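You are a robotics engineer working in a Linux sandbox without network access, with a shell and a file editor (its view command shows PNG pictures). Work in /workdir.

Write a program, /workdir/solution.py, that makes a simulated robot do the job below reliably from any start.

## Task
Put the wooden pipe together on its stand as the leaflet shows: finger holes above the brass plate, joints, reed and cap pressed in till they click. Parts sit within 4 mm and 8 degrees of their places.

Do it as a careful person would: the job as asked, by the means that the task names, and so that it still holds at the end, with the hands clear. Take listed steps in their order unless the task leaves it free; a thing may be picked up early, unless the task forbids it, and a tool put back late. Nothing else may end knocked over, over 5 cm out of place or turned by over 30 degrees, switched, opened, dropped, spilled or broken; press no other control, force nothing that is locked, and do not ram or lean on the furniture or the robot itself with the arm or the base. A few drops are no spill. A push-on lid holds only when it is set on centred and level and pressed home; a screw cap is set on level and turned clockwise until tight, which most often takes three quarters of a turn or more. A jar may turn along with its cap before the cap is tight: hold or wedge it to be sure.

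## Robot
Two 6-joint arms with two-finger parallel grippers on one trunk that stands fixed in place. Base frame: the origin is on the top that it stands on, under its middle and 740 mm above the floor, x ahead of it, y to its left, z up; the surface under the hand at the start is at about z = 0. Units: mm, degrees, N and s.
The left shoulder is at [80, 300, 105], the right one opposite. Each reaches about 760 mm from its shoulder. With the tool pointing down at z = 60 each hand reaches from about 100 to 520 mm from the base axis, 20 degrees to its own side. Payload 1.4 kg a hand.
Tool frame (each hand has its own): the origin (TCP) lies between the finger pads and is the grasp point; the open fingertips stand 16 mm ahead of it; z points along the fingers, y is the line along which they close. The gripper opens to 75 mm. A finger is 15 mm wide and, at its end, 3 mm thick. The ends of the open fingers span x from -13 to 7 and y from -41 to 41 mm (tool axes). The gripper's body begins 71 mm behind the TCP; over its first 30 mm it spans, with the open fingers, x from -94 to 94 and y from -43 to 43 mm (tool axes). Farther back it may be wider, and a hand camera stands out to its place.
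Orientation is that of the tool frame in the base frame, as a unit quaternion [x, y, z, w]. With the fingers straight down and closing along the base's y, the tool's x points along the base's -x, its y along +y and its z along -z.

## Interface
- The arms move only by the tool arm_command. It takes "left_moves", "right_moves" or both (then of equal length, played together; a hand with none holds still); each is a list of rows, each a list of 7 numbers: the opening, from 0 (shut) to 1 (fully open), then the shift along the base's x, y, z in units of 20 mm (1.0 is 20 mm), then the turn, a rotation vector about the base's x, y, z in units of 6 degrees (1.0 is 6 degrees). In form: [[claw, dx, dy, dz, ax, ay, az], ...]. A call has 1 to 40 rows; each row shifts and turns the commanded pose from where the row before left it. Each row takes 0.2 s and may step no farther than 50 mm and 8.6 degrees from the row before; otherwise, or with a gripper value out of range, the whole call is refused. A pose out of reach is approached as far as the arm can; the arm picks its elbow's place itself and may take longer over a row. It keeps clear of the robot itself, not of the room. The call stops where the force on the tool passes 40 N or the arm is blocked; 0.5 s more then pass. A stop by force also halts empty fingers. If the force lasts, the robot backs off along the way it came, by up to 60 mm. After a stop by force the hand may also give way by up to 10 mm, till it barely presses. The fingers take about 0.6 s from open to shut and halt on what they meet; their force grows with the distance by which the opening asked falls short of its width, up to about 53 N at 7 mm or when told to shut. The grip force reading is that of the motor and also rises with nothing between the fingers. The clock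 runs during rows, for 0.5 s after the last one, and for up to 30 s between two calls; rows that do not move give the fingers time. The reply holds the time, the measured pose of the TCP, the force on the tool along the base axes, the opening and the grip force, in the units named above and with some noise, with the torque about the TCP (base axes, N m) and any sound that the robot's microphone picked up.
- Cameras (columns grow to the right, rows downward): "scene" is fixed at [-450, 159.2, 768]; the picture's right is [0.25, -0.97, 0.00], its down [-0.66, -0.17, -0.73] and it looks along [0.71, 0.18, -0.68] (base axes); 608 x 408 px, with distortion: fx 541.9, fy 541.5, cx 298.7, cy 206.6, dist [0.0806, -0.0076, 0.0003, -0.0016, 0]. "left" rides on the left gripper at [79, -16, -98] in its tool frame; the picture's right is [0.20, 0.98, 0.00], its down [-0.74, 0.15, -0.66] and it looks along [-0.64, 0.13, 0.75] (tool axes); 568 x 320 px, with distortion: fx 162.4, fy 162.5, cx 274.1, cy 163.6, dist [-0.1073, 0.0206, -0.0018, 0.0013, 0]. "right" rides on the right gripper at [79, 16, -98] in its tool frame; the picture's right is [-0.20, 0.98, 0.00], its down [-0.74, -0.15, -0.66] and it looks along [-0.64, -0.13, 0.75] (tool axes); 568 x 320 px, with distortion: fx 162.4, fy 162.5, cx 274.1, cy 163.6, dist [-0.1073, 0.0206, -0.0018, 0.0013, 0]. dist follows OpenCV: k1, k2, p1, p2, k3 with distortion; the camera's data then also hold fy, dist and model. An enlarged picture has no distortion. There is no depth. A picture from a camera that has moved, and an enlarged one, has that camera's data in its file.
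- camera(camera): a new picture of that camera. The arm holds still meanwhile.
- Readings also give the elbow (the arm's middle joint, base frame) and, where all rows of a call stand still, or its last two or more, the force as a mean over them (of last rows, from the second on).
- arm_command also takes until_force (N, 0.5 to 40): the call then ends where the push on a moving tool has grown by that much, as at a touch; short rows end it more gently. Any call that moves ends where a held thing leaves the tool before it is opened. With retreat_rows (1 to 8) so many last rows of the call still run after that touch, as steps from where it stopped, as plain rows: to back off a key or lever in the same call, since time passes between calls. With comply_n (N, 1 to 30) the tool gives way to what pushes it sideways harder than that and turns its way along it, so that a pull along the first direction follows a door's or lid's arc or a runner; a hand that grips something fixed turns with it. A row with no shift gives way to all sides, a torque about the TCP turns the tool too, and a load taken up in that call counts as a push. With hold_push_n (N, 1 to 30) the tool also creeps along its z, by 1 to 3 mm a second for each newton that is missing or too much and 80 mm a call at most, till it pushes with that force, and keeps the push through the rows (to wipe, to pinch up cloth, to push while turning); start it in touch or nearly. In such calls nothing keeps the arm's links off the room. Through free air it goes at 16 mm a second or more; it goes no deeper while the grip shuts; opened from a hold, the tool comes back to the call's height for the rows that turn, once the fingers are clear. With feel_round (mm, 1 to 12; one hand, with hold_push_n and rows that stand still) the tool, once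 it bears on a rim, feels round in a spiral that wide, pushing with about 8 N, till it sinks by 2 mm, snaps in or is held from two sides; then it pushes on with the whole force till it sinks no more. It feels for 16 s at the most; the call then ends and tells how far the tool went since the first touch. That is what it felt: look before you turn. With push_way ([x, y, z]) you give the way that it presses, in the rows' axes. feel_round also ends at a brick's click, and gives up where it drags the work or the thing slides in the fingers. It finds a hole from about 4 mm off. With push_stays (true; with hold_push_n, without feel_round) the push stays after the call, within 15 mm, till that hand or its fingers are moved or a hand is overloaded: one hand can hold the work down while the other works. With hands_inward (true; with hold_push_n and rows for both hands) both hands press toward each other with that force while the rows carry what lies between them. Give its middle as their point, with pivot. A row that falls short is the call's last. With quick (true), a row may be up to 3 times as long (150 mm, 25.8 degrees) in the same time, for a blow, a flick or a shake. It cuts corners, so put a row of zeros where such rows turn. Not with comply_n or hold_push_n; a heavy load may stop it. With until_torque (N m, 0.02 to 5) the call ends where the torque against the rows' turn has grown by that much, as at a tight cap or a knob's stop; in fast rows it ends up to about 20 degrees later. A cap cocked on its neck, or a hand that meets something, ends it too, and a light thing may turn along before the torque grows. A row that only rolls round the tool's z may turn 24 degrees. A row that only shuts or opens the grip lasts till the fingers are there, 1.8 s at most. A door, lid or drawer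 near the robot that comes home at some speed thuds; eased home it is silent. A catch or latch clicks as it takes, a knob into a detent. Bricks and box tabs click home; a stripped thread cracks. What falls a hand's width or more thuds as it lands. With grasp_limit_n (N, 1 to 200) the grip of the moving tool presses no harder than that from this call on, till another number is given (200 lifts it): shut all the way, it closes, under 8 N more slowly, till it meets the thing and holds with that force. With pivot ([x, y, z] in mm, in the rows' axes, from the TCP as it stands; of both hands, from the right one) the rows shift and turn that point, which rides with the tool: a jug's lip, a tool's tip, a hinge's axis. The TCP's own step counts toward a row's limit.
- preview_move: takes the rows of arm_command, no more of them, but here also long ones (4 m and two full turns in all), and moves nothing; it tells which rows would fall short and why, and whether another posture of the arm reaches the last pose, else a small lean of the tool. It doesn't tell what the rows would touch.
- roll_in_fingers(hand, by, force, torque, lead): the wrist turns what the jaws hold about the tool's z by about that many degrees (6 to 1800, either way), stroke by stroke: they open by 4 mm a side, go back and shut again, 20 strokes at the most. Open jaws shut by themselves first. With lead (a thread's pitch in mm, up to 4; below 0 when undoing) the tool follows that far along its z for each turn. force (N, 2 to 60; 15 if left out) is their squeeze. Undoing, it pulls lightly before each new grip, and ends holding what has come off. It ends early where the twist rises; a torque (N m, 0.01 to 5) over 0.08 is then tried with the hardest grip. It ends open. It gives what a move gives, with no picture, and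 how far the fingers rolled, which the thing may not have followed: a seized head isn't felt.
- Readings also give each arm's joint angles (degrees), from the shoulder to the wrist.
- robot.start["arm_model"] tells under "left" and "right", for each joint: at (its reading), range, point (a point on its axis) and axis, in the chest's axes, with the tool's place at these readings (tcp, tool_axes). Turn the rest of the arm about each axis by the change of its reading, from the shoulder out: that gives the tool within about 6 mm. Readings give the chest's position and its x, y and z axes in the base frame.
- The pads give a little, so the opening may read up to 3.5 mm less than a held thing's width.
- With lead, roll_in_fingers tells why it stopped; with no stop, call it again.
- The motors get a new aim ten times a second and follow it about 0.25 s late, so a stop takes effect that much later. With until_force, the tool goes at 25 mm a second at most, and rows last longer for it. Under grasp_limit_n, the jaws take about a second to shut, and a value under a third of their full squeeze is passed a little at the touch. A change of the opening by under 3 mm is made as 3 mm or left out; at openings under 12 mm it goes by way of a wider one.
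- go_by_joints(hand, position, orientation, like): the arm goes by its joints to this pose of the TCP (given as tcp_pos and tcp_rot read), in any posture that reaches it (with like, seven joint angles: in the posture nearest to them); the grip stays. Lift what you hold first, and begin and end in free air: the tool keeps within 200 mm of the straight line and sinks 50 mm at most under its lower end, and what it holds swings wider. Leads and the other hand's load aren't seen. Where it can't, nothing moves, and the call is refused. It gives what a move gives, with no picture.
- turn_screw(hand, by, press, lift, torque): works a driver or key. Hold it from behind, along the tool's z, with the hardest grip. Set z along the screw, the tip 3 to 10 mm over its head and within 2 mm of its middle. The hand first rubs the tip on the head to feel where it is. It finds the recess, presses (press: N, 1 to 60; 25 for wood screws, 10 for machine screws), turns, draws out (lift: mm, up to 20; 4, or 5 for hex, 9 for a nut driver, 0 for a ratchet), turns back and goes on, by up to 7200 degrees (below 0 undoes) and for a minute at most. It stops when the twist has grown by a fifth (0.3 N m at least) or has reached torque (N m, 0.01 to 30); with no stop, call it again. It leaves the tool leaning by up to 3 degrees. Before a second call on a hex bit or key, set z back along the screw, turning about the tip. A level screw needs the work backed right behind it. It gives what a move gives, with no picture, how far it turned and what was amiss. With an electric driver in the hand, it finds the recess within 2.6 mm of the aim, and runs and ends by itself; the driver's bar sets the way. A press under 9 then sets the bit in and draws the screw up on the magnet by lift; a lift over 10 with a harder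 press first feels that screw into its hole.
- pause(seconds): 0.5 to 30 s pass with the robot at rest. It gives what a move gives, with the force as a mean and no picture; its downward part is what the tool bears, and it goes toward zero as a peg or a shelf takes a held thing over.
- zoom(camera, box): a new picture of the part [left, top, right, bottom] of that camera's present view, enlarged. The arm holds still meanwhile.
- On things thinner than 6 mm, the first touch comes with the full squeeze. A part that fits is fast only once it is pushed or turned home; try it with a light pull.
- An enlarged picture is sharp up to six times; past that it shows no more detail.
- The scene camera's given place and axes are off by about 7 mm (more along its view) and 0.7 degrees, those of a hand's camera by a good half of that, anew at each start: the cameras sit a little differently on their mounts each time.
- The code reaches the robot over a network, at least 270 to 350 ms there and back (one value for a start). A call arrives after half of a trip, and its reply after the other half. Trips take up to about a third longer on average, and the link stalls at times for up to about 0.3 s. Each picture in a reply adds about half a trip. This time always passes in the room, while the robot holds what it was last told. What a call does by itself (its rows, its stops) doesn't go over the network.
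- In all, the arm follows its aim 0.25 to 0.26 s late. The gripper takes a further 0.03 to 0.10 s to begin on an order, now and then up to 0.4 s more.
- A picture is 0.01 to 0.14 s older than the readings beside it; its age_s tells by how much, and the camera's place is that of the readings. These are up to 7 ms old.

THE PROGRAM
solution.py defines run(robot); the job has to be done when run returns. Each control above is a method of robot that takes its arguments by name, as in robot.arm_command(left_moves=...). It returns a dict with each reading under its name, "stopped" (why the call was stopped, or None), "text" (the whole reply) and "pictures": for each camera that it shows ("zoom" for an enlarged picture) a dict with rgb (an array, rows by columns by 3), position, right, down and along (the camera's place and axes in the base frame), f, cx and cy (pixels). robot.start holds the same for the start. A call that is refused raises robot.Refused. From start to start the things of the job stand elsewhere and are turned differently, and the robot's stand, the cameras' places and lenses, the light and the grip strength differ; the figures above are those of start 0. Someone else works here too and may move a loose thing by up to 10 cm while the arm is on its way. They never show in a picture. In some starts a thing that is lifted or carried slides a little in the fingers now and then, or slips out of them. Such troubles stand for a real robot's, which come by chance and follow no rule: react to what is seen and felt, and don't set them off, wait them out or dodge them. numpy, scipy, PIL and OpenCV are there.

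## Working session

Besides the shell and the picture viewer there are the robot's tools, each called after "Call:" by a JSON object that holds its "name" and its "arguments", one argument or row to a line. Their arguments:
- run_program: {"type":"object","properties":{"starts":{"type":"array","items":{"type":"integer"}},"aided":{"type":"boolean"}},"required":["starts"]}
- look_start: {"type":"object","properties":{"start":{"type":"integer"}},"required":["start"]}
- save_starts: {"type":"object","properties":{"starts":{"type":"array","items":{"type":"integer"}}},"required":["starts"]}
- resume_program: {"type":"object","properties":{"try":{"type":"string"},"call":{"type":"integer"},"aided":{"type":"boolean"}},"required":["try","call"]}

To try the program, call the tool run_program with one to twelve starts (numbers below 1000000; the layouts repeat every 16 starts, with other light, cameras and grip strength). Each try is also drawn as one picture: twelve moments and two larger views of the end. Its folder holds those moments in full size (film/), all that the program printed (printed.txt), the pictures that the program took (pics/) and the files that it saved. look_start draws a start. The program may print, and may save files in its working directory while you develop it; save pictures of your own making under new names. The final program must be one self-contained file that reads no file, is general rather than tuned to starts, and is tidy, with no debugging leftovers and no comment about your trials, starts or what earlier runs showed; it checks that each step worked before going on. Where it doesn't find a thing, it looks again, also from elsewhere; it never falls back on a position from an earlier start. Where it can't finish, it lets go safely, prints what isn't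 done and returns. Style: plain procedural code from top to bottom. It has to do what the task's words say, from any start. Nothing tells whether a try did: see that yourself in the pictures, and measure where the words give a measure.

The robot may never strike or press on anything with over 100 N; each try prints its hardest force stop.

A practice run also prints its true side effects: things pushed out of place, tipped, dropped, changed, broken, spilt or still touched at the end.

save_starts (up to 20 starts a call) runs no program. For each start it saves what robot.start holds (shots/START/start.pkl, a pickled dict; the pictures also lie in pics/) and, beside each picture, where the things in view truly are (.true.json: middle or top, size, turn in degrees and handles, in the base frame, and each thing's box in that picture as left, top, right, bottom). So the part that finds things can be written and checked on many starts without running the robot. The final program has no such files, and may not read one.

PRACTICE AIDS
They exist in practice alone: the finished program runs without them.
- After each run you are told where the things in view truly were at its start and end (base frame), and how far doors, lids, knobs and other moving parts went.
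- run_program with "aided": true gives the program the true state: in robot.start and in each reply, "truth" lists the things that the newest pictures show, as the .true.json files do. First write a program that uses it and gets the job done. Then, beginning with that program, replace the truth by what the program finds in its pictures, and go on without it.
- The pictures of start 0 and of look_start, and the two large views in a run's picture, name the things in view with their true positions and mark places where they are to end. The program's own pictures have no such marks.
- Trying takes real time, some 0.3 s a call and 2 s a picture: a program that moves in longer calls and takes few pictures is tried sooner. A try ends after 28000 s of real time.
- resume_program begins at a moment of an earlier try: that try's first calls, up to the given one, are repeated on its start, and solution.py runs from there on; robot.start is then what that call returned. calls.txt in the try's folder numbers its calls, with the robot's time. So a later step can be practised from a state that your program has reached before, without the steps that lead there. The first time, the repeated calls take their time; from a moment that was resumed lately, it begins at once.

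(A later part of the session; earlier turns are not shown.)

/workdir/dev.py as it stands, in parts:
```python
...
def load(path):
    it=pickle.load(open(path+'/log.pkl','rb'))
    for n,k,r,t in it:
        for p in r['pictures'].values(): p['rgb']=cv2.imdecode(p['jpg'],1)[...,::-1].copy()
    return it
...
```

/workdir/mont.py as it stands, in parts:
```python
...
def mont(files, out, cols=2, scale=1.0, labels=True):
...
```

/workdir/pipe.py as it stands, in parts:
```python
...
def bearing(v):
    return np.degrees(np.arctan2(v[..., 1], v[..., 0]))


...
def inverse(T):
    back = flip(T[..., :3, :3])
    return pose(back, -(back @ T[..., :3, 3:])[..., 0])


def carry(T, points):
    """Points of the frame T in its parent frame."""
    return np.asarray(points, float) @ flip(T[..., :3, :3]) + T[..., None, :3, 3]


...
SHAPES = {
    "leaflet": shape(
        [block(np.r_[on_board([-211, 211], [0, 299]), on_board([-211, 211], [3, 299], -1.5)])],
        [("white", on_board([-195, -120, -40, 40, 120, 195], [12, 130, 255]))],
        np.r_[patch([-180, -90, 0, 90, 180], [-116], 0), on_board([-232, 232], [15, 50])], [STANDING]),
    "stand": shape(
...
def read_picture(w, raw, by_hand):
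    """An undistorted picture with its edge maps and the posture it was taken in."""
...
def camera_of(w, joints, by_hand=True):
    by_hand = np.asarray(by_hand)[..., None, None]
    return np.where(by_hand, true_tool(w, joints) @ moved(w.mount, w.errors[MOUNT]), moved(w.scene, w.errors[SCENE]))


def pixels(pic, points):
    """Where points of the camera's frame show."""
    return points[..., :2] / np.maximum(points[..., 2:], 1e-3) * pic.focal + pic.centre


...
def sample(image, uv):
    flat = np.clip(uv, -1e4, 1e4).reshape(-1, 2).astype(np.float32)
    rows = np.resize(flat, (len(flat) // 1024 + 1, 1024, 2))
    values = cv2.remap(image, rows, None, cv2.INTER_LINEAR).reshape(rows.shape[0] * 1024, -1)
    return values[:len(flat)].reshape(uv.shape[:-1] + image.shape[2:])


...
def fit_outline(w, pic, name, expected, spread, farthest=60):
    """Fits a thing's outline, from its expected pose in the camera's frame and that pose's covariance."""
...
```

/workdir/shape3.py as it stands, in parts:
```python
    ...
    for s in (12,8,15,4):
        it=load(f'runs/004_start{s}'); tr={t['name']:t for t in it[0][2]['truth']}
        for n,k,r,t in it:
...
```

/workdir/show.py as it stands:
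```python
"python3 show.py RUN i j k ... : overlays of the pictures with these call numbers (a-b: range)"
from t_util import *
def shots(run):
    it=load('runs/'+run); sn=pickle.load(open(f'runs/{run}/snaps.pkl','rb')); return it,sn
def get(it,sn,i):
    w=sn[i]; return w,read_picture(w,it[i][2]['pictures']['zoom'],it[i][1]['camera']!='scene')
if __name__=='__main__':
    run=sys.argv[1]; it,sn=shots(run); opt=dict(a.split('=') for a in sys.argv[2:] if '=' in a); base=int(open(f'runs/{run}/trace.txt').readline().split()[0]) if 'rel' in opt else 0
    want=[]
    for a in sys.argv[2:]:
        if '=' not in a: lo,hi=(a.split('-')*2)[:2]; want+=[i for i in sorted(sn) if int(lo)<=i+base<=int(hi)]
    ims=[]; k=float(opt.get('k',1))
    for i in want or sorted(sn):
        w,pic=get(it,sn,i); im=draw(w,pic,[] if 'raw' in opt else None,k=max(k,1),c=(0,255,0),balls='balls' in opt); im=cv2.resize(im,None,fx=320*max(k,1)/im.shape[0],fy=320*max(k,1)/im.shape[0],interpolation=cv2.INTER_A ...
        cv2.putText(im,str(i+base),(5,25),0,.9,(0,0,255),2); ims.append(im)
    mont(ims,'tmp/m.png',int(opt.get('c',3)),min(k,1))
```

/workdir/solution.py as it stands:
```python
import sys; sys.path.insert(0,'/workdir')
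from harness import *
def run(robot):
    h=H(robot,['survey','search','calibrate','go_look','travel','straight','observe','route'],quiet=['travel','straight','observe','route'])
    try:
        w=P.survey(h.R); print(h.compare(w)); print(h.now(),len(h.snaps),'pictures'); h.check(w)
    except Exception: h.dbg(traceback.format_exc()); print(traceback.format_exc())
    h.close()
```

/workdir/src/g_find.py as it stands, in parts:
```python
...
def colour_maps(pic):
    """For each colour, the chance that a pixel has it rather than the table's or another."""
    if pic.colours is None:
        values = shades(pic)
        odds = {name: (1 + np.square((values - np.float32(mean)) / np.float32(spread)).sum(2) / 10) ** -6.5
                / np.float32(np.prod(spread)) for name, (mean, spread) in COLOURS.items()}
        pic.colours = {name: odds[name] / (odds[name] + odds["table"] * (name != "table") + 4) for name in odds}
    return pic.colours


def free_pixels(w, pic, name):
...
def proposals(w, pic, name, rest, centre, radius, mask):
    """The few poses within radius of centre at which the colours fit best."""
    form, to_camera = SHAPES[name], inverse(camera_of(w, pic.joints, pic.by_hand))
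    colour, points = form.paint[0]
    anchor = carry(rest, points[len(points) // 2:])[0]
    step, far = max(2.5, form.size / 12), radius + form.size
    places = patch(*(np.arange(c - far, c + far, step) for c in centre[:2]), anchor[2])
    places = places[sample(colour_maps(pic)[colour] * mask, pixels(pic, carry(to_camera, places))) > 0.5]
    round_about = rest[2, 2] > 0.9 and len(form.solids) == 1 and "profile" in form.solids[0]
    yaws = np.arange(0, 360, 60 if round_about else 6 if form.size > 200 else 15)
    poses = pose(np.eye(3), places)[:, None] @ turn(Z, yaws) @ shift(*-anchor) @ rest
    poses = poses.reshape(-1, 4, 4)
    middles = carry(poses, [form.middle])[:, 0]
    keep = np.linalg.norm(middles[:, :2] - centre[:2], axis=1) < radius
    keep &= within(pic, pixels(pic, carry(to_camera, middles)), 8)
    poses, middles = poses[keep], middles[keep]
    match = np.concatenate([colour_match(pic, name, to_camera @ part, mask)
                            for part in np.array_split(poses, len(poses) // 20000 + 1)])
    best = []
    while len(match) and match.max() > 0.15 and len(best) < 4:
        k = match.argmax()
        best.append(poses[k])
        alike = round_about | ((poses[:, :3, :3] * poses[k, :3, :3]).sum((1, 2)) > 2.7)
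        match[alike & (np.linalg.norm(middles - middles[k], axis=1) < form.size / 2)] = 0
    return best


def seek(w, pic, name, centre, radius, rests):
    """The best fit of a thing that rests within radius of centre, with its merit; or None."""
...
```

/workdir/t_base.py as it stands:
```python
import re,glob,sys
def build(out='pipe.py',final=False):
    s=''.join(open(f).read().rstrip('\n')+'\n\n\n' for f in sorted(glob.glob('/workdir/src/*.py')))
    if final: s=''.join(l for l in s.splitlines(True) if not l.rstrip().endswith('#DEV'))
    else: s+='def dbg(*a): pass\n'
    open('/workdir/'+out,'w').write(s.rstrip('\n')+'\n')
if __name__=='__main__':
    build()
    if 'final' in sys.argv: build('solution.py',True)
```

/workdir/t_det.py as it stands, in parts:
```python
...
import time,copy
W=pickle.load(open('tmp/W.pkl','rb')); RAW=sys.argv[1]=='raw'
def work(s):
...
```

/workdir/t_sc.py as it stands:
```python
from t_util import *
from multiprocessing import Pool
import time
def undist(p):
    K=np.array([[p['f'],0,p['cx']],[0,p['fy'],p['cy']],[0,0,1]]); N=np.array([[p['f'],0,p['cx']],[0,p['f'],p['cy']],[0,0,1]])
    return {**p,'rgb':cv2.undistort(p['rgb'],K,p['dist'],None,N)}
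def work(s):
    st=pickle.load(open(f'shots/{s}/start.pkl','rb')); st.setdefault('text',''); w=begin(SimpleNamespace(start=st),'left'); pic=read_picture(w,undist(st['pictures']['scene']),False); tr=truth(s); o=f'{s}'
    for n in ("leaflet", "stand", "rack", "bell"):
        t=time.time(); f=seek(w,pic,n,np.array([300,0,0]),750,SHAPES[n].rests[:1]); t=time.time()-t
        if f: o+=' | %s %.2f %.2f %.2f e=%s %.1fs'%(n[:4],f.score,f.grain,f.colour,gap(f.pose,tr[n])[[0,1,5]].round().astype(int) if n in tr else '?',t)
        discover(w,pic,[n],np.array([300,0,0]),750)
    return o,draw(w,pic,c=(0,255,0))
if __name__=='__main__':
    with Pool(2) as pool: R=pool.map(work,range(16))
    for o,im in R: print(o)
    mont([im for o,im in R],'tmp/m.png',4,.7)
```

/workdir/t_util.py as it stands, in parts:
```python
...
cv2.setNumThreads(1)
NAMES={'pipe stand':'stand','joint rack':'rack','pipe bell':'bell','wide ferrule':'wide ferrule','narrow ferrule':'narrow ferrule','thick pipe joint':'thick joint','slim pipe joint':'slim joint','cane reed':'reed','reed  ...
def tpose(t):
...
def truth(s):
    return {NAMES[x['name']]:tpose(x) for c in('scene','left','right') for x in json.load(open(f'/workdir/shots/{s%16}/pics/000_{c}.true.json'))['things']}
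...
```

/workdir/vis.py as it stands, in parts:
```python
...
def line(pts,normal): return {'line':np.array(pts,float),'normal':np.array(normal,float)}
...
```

Call:
{"name": "run_program", "arguments": {
  "starts": [12,7,11,2],
  "aided": true
}}

```text
start 12: the program ran to its end; ended at 126 s after 64 calls; force stops 0; side effects: none; picture: runs/007_start12/film.png
truly, at the start (base frame, mm): pipe stand middle [302.0, 512.0, 34.0], turned 35.0 degrees; pipe bell middle [543.0, 454.0, 32.0], turned -10.0 degrees; wide ferrule middle [211.0, 362.0, 6.0], turned -91.0 degrees; narrow ferrule middle [218.0, 439.0, 6.0], turned -131.0 degrees; thick pipe joint middle [331.0, 294.0, 15.0], turned 117.0 degrees; slim pipe joint middle [202.0, 89.0, 61.0], turned -140.0 degrees; cane reed middle [186.0, 33.0, 33.0], turned -105.0 degrees; reed cap middle [64.0, 138.0, 12.0], turned -115.0 degrees; joint rack middle [202.0, 89.0, 12.0], turned -105.0 degrees
truly, at the end (base frame, mm): pipe stand middle [302.0, 512.0, 34.0], turned 35.0 degrees; pipe bell middle [543.0, 454.0, 32.0], turned -10.0 degrees; wide ferrule middle [211.0, 362.0, 6.0], turned -91.0 degrees; narrow ferrule middle [218.0, 439.0, 6.0], turned -131.0 degrees; thick pipe joint middle [331.0, 294.0, 15.0], turned 117.0 degrees; slim pipe joint middle [202.0, 89.0, 61.0], turned -140.0 degrees; cane reed middle [186.0, 33.0, 33.0], turned -105.0 degrees; reed cap middle [64.0, 138.0, 12.0], turned -115.0 degrees; joint rack middle [202.0, 89.0, 12.0], turned -105.0 degrees; leaflet middle [591.0, 79.0, 133.0], turned -140.0 degrees
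leafl MISSING|stand 0.2/0.1 t0 y1|rack 0.2/-0.0 t0 y180|bell 0.4/-0.1 t0|wide  MISSING|thick MISSING|narro MISSING|slim  MISSING|reed MISSING|cap MISSING
125.4 21 pictures

start 7: the program ran to its end; ended at 72 s after 36 calls; force stops 0; side effects: none; picture: runs/007_start7/film.png
truly, at the start (base frame, mm): pipe stand middle [344.0, -194.0, 34.0], turned 119.0 degrees; pipe bell middle [287.0, -377.0, 32.0], turned -31.0 degrees; wide ferrule middle [134.0, -80.0, 6.0], turned -75.0 degrees; narrow ferrule middle [341.0, -525.0, 6.0], turned -126.0 degrees; thick pipe joint middle [189.0, -473.0, 15.0], turned 93.0 degrees; slim pipe joint middle [490.0, -494.0, 61.0], turned -93.0 degrees; cane reed middle [521.0, -543.0, 33.0], turned -58.0 degrees; reed cap middle [218.0, -261.0, 12.0], turned -92.0 degrees; joint rack middle [490.0, -494.0, 12.0], turned -58.0 degrees; leaflet middle [515.0, -68.0, 133.0], turned -46.0 degrees
truly, at the end (base frame, mm): pipe stand middle [344.0, -194.0, 34.0], turned 119.0 degrees; pipe bell middle [287.0, -377.0, 32.0], turned -31.0 degrees; wide ferrule middle [134.0, -80.0, 6.0], turned -75.0 degrees; narrow ferrule middle [341.0, -525.0, 6.0], turned -126.0 degrees; thick pipe joint middle [189.0, -473.0, 15.0], turned 93.0 degrees; slim pipe joint middle [490.0, -494.0, 61.0], turned -93.0 degrees; cane reed middle [521.0, -543.0, 33.0], turned -58.0 degrees; reed cap middle [218.0, -261.0, 12.0], turned -92.0 degrees; joint rack middle [490.0, -494.0, 12.0], turned -58.0 degrees; leaflet middle [515.0, -68.0, 133.0], turned -46.0 degrees
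leafl 1.4/-0.5 t0 y-1|stand 1.1/0.1 t0 y-1|rack 0.5/-0.1 t0 y-0|bell 0.4/0.2 t0|wide  0.3/-0.0 t0|thick 0.7/0.0 t89|narro 0.6/-0.0 t0|slim  1.7/-0.5 t0|reed 0.5/-0.5 t0 y-140|cap 0.9/-0.2 t1
71.1 13 pictures

start 11: the program ran to its end; ended at 67 s after 30 calls; force stops 0; side effects: none; picture: runs/007_start11/film.png
truly, at the start (base frame, mm): pipe stand middle [312.0, -284.0, 34.0], turned -49.0 degrees; pipe bell middle [260.0, -458.0, 32.0], turned -112.0 degrees; wide ferrule middle [155.0, -102.0, 6.0], turned -134.0 degrees; narrow ferrule middle [188.0, -312.0, 6.0], turned 113.0 degrees; thick pipe joint middle [606.0, -427.0, 15.0], turned 114.0 degrees; slim pipe joint middle [448.0, -529.0, 61.0], turned -87.0 degrees; reed cap middle [349.0, -546.0, 12.0], turned 132.0 degrees; joint rack middle [448.0, -529.0, 12.0], turned -52.0 degrees; leaflet middle [449.0, -70.0, 133.0], turned -60.0 degrees
truly, at the end (base frame, mm): pipe stand middle [312.0, -284.0, 34.0], turned -49.0 degrees; pipe bell middle [260.0, -458.0, 32.0], turned -112.0 degrees; wide ferrule middle [155.0, -102.0, 6.0], turned -134.0 degrees; narrow ferrule middle [188.0, -312.0, 6.0], turned 113.0 degrees; slim pipe joint middle [448.0, -529.0, 61.0], turned -87.0 degrees; reed cap middle [349.0, -546.0, 12.0], turned 132.0 degrees; leaflet middle [449.0, -70.0, 133.0], turned -60.0 degrees
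leafl 2.4/-0.5 t0 y-1|stand 0.7/0.1 t0 y0|rack 0.9/-0.1 t0 y-180|bell 1.8/-0.0 t0|wide  0.6/-0.0 t0|thick 1.6/0.0 t12|narro 1.0/-0.0 t0|slim  0.3/-0.5 t0|reed 1.4/-0.5 t0 y177|cap 0.8/-0.0 t0
66.2 11 pictures

start 2: the program ran to its end; ended at 110 s after 48 calls; force stops 0; side effects: none; picture: runs/007_start2/film.png
truly, at the start (base frame, mm): pipe stand middle [388.0, 554.0, 34.0], turned 116.0 degrees; pipe bell middle [550.0, 459.0, 32.0], turned -20.0 degrees; wide ferrule middle [571.0, 596.0, 6.0], turned -138.0 degrees; narrow ferrule middle [312.0, 202.0, 6.0], turned -99.0 degrees; thick pipe joint middle [290.0, 420.0, 15.0], turned -110.0 degrees; slim pipe joint middle [135.0, 110.0, 61.0], turned -179.0 degrees; reed cap middle [223.0, 392.0, 12.0], turned -126.0 degrees; leaflet middle [453.0, 61.0, 133.0], turned -124.0 degrees; joint rack middle [135.0, 110.0, 12.0], turned -144.0 degrees
truly, at the end (base frame, mm): pipe stand middle [388.0, 554.0, 34.0], turned 116.0 degrees; pipe bell middle [550.0, 459.0, 32.0], turned -20.0 degrees; wide ferrule middle [571.0, 596.0, 6.0], turned -138.0 degrees; narrow ferrule middle [312.0, 202.0, 6.0], turned -99.0 degrees; thick pipe joint middle [290.0, 420.0, 15.0], turned -110.0 degrees; slim pipe joint middle [135.0, 110.0, 61.0], turned -179.0 degrees; reed cap middle [223.0, 392.0, 12.0], turned -126.0 degrees; leaflet middle [453.0, 61.0, 133.0], turned -124.0 degrees; joint rack middle [135.0, 110.0, 12.0], turned -144.0 degrees
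leafl 0.5/-0.5 t0 y0|stand 0.5/-0.0 t1 y0|rack 1.3/-0.0 t0 y-0|bell 1.3/-0.1 t0|wide  2.6/0.0 t0|thick 0.1/0.0 t89|narro 0.6/-0.0 t0|slim  1.2/-0.4 t0|reed 1.4/-0.5 t0 y-150|cap 550.0/0.0 t18
109.5 16 pictures
```

```bash
cd /workdir && export OMP_NUM_THREADS=1; grep -v -E "route|travel|go_look|->  *True" runs/007_start12/trace.txt | cut -c1-170 | head -40; grep -E "seek cap|END" runs/007_start2/trace.txt; python3 show.py 007_start12 c=5 k=0.6
```

```text
   0    0.0 survey(<dev.Log object at 0x7fd8c3244c20>)
   1    0.0   seek leaflet 1.10 0.50 0.32 0.39 0.88 T[172.6 618.6   0.0]
   1    0.0   seek rack 1.69 0.79 0.44 0.65 1.00 T[231.0  96.5   0.0]
   1    0.0   seek stand 2.03 0.89 0.63 0.73 1.00 T[317.4 503.4   0.0]
   1    0.0   seek bell 1.91 0.81 0.58 0.74 1.00 T[554.7 440.8   0.0]
   2    3.5   search([leaflet,stand],[366.0 345.0  -0.0],250,20)
   5    7.7     observe(<pic>) -> [stand,bell]
   5    7.7     seek leaflet 1.11 0.48 0.32 0.45 0.49 T[717.9 226.7   0.0]
   8   12.0     observe(<pic>) -> [rack,bell]
   8   12.0     seek leaflet 0.50 0.14 0.06 0.43 0.67 T[ 494.5 -135.6    0.0]
  11   17.7     observe(<pic>) -> [stand]
  11   17.7     seek leaflet 1.38 0.61 0.50 0.38 0.53 T[278.6 740.8   0.0]
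  14   21.1     observe(<pic>) -> [stand]
  14   21.1     seek leaflet 0.19 0.08 -0.01 0.17 0.45 T[138.5 539.1   0.0]
  17   26.7     observe(<pic>) -> [bell]
  20   32.7     observe(<pic>) -> [rack]
  20   32.7     seek leaflet 0.32 0.14 0.02 0.23 0.47 T[386.3 -10.1   0.0]
  23   37.6     observe(<pic>) -> [bell]
  23   37.6     seek leaflet 1.51 0.47 0.45 0.83 0.43 T[654.9 198.3   0.0]
  26   42.5     observe(<pic>) -> [stand]
  26   42.5     seek leaflet 0.95 0.45 0.26 0.34 0.56 T[381.7 846.2   0.0]
  29   45.5     observe(<pic>) -> [stand]
  29   45.5     seek leaflet 0.22 0.10 -0.00 0.19 0.49 T[324.9 799.8   0.0]
  32   52.5     observe(<pic>) -> []
  32   52.5     seek leaflet 0.61 0.21 0.19 0.29 0.59 T[605.3 -20.1   0.0]
  35   57.0     observe(<pic>) -> [rack]
  35   57.0     seek leaflet 0.20 0.07 -0.03 0.23 0.52 T[ 461.4 -130.2    0.0]
  38   63.0     observe(<pic>) -> [stand]
  38   63.0     seek leaflet 0.92 0.41 0.25 0.37 0.56 T[343.7 813.6   0.0]
  41   67.5     observe(<pic>) -> [bell]
  45   81.6     observe(<pic>) -> []
  45   81.6     seek leaflet 0.61 0.27 0.15 0.26 0.90 T[-266.4    0.1    0.0]
  49   94.4     observe(<pic>) -> [stand,bell]
  49   94.4     seek leaflet 0.45 0.21 0.10 0.19 0.41 T[410.3 575.1   0.0]
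  52  101.1     observe(<pic>) -> []
  52  101.1     seek leaflet 0.28 0.12 0.04 0.18 0.42 T[-151.6  519.7    0.0]
  55  110.0     observe(<pic>) -> [rack]
  55  110.0     seek leaflet 0.31 0.12 0.04 0.21 0.47 T[461.1 -13.6   0.0]
  58  115.8     observe(<pic>) -> [bell]
  61  120.7     observe(<pic>) -> [stand]
  14   28.0     seek cap 0.71 0.41 0.30 0.00 1.00 T[ 49.5 892.1  12.0]
  17   35.9     seek cap 0.80 0.40 0.15 0.36 1.00 T[549.1 556.9  12.0]
  20   44.1     seek cap 0.29 0.28 0.01 0.00 0.68 T[314.5 565.3  12.0]
  23   50.5     seek cap 0.81 0.44 0.37 0.00 0.81 T[522.9 255.7  12.0]
  29   62.4     seek cap 1.41 0.77 0.52 0.18 0.68 T[146.4 947.7  12.0]
  48  109.5 END cpu 12
```

View /workdir/tmp/m.png

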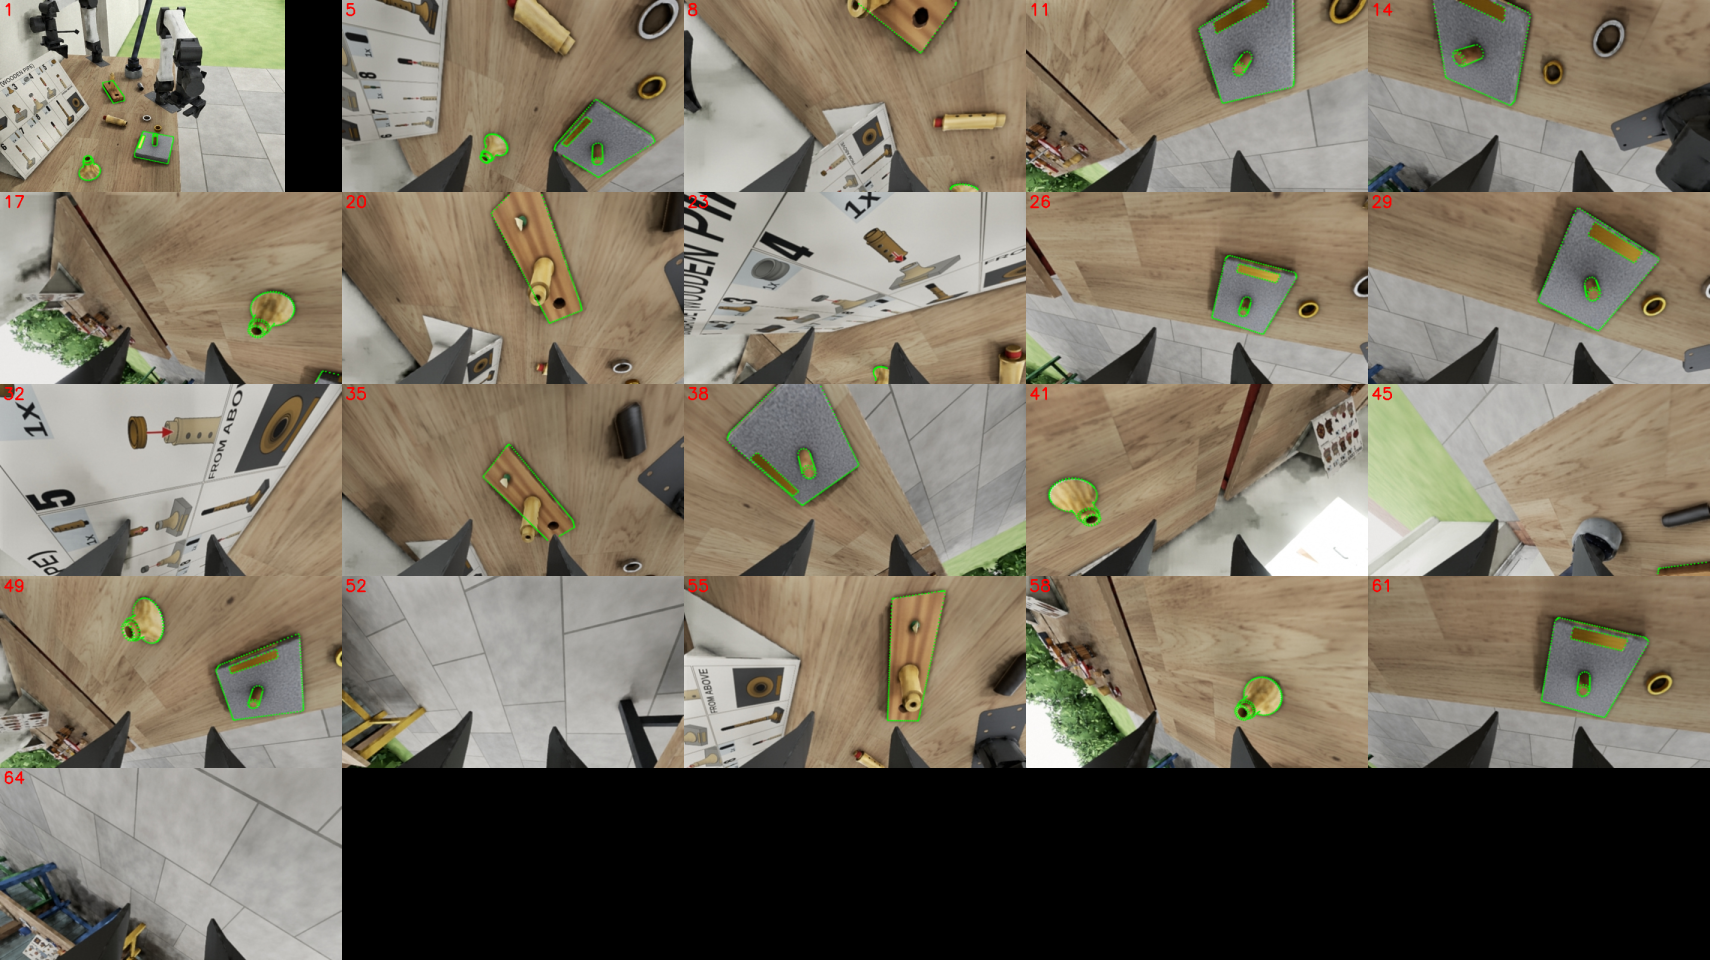

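```bash
cd /workdir && export OMP_NUM_THREADS=1; python3 - <<'E'
p='/workdir/src/g_find.py'; s=open(p).read()
s=s.replace('''for name in odds}
    return pic.colours''','''for name in odds}
        ink = cv2.morphologyEx(values[..., 0], cv2.MORPH_BLACKHAT, np.ones((9, 9))) > 0.5
        pic.colours["white"] *= np.minimum(1, 40 * cv2.GaussianBlur(np.float32(ink), (0, 0), 16))
    return pic.colours''')
s=s.replace("len(best) < 4:","len(best) < (16 if form.size > 200 else 4):")
s=s.replace("< form.size / 2)] = 0","< min(form.size / 2, 40))] = 0")
s=s.replace("step, far = max(2.5, form.size / 12)","step, far = np.clip(form.size / 12, 2.5, 15)")
open(p,'w').write(s)
E
python3 t_base.py;  python3 t_sc.py | cut -c1-50
cat > t_h.py <<'E'
from t_util import *
W=pickle.load(open('tmp/W.pkl','rb')); ims=[]
for s in (4,8):
    it=load(f'runs/004_start{s}'); w=W[s]; w.idle=np.zeros((0,4)); tr=truth(s)
    for n,a,r,t in it:
        if n=='zoom' and a['camera']!='scene' and NAMES.get(t) in('thick joint','slim joint'):
            name=NAMES[t]; pic=read_picture(w,r['pictures']['zoom'],True); C=camera_of(w,pic.joints)
            if name=='thick joint':
                f=seek(w,pic,name,tr[name][:3,3],150,SHAPES[name].rests[:1])
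            else: f=fit_outline(w,pic,name,inverse(C)@tr[name],np.eye(6)*9)
            if not f or f.score<.5: print(s,t,'no'); continue
            pr=SHAPES[name].solids[0]['profile'][3:9]; zs=np.arange(0,107,.5); rs=np.interp(zs,np.r_[0,17.3,pr[1:,1],95.1],np.r_[pr[0,0],pr[0,0],pr[1:,0],pr[-1,0]-3]); eye=inverse(f.seen)[:3,3]; an=np.radians(bearing(eye)+np.arange(-90,90,2))
            pts=np.stack([rs[:,None]*np.cos(an),rs[:,None]*np.sin(an),zs[:,None]+0*an],-1); im=sample(pic.rgb,pixels(pic,carry(f.seen,pts)))[::-1,:,::-1]
            im=cv2.resize(im,None,fx=2,fy=3)
            for z in range(10,107,10): cv2.putText(im,str(z),(0,int((107-z)*6)+4),0,.4,(255,0,0)); cv2.line(im,(20,int((107-z)*6)),(30,int((107-z)*6)),(255,0,0))
            ims.append(im); print(s,t,f.score)
mont(ims,'tmp/m.png',9)
E
python3 t_h.py
```

```text
0 | leaf 0.90 0.62 0.56 e=[-8 -3 -1] 1.2s | stan 0
1 | leaf 0.90 0.67 0.76 e=[ 1  5  0] 1.5s | stan 0
2 | leaf 0.76 0.67 0.67 e=[31 -7  1] 1.2s | stan 0
3 | leaf 0.96 0.76 0.62 e=[ 9 -1  0] 0.8s | stan 0
4 | leaf 0.97 0.77 0.70 e=[ 7  3 -1] 0.8s | stan 0
5 | leaf 0.86 0.59 0.71 e=[ 5  1 -1] 1.0s | stan 0
6 | leaf 0.89 0.63 0.75 e=[ 0 -2  0] 1.2s | stan 0
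7 | leaf 0.75 0.50 0.59 e=[-11  40  -4] 1.1s | sta
8 | leaf 0.91 0.63 0.70 e=[-2 -5 -1] 0.8s | stan 0
9 | leaf 0.87 0.65 0.81 e=[-8 17  0] 0.8s | stan 0
10 | leaf 0.91 0.67 0.78 e=[-10 -19   0] 0.8s | st
11 | leaf 0.57 0.34 0.73 e=[-1 13 -1] 1.3s | stan 
12 | leaf 0.76 0.55 0.57 e=? 1.0s | stan 0.89 0.63
13 | leaf 0.94 0.68 0.73 e=[ 18 -14   0] 0.8s | st
14 | leaf 0.58 0.38 0.70 e=[ 27 -22   2] 1.3s | st
15 | leaf 0.92 0.70 0.71 e=? 0.7s | stan 0.82 0.60
4 thick pipe joint no
4 thick pipe joint 0.5759296
4 slim pipe joint 0.8123901
4 slim pipe joint 0.80280495
8 thick pipe joint no
8 thick pipe joint no
8 slim pipe joint 0.80006516
8 slim pipe joint 0.7325112
```

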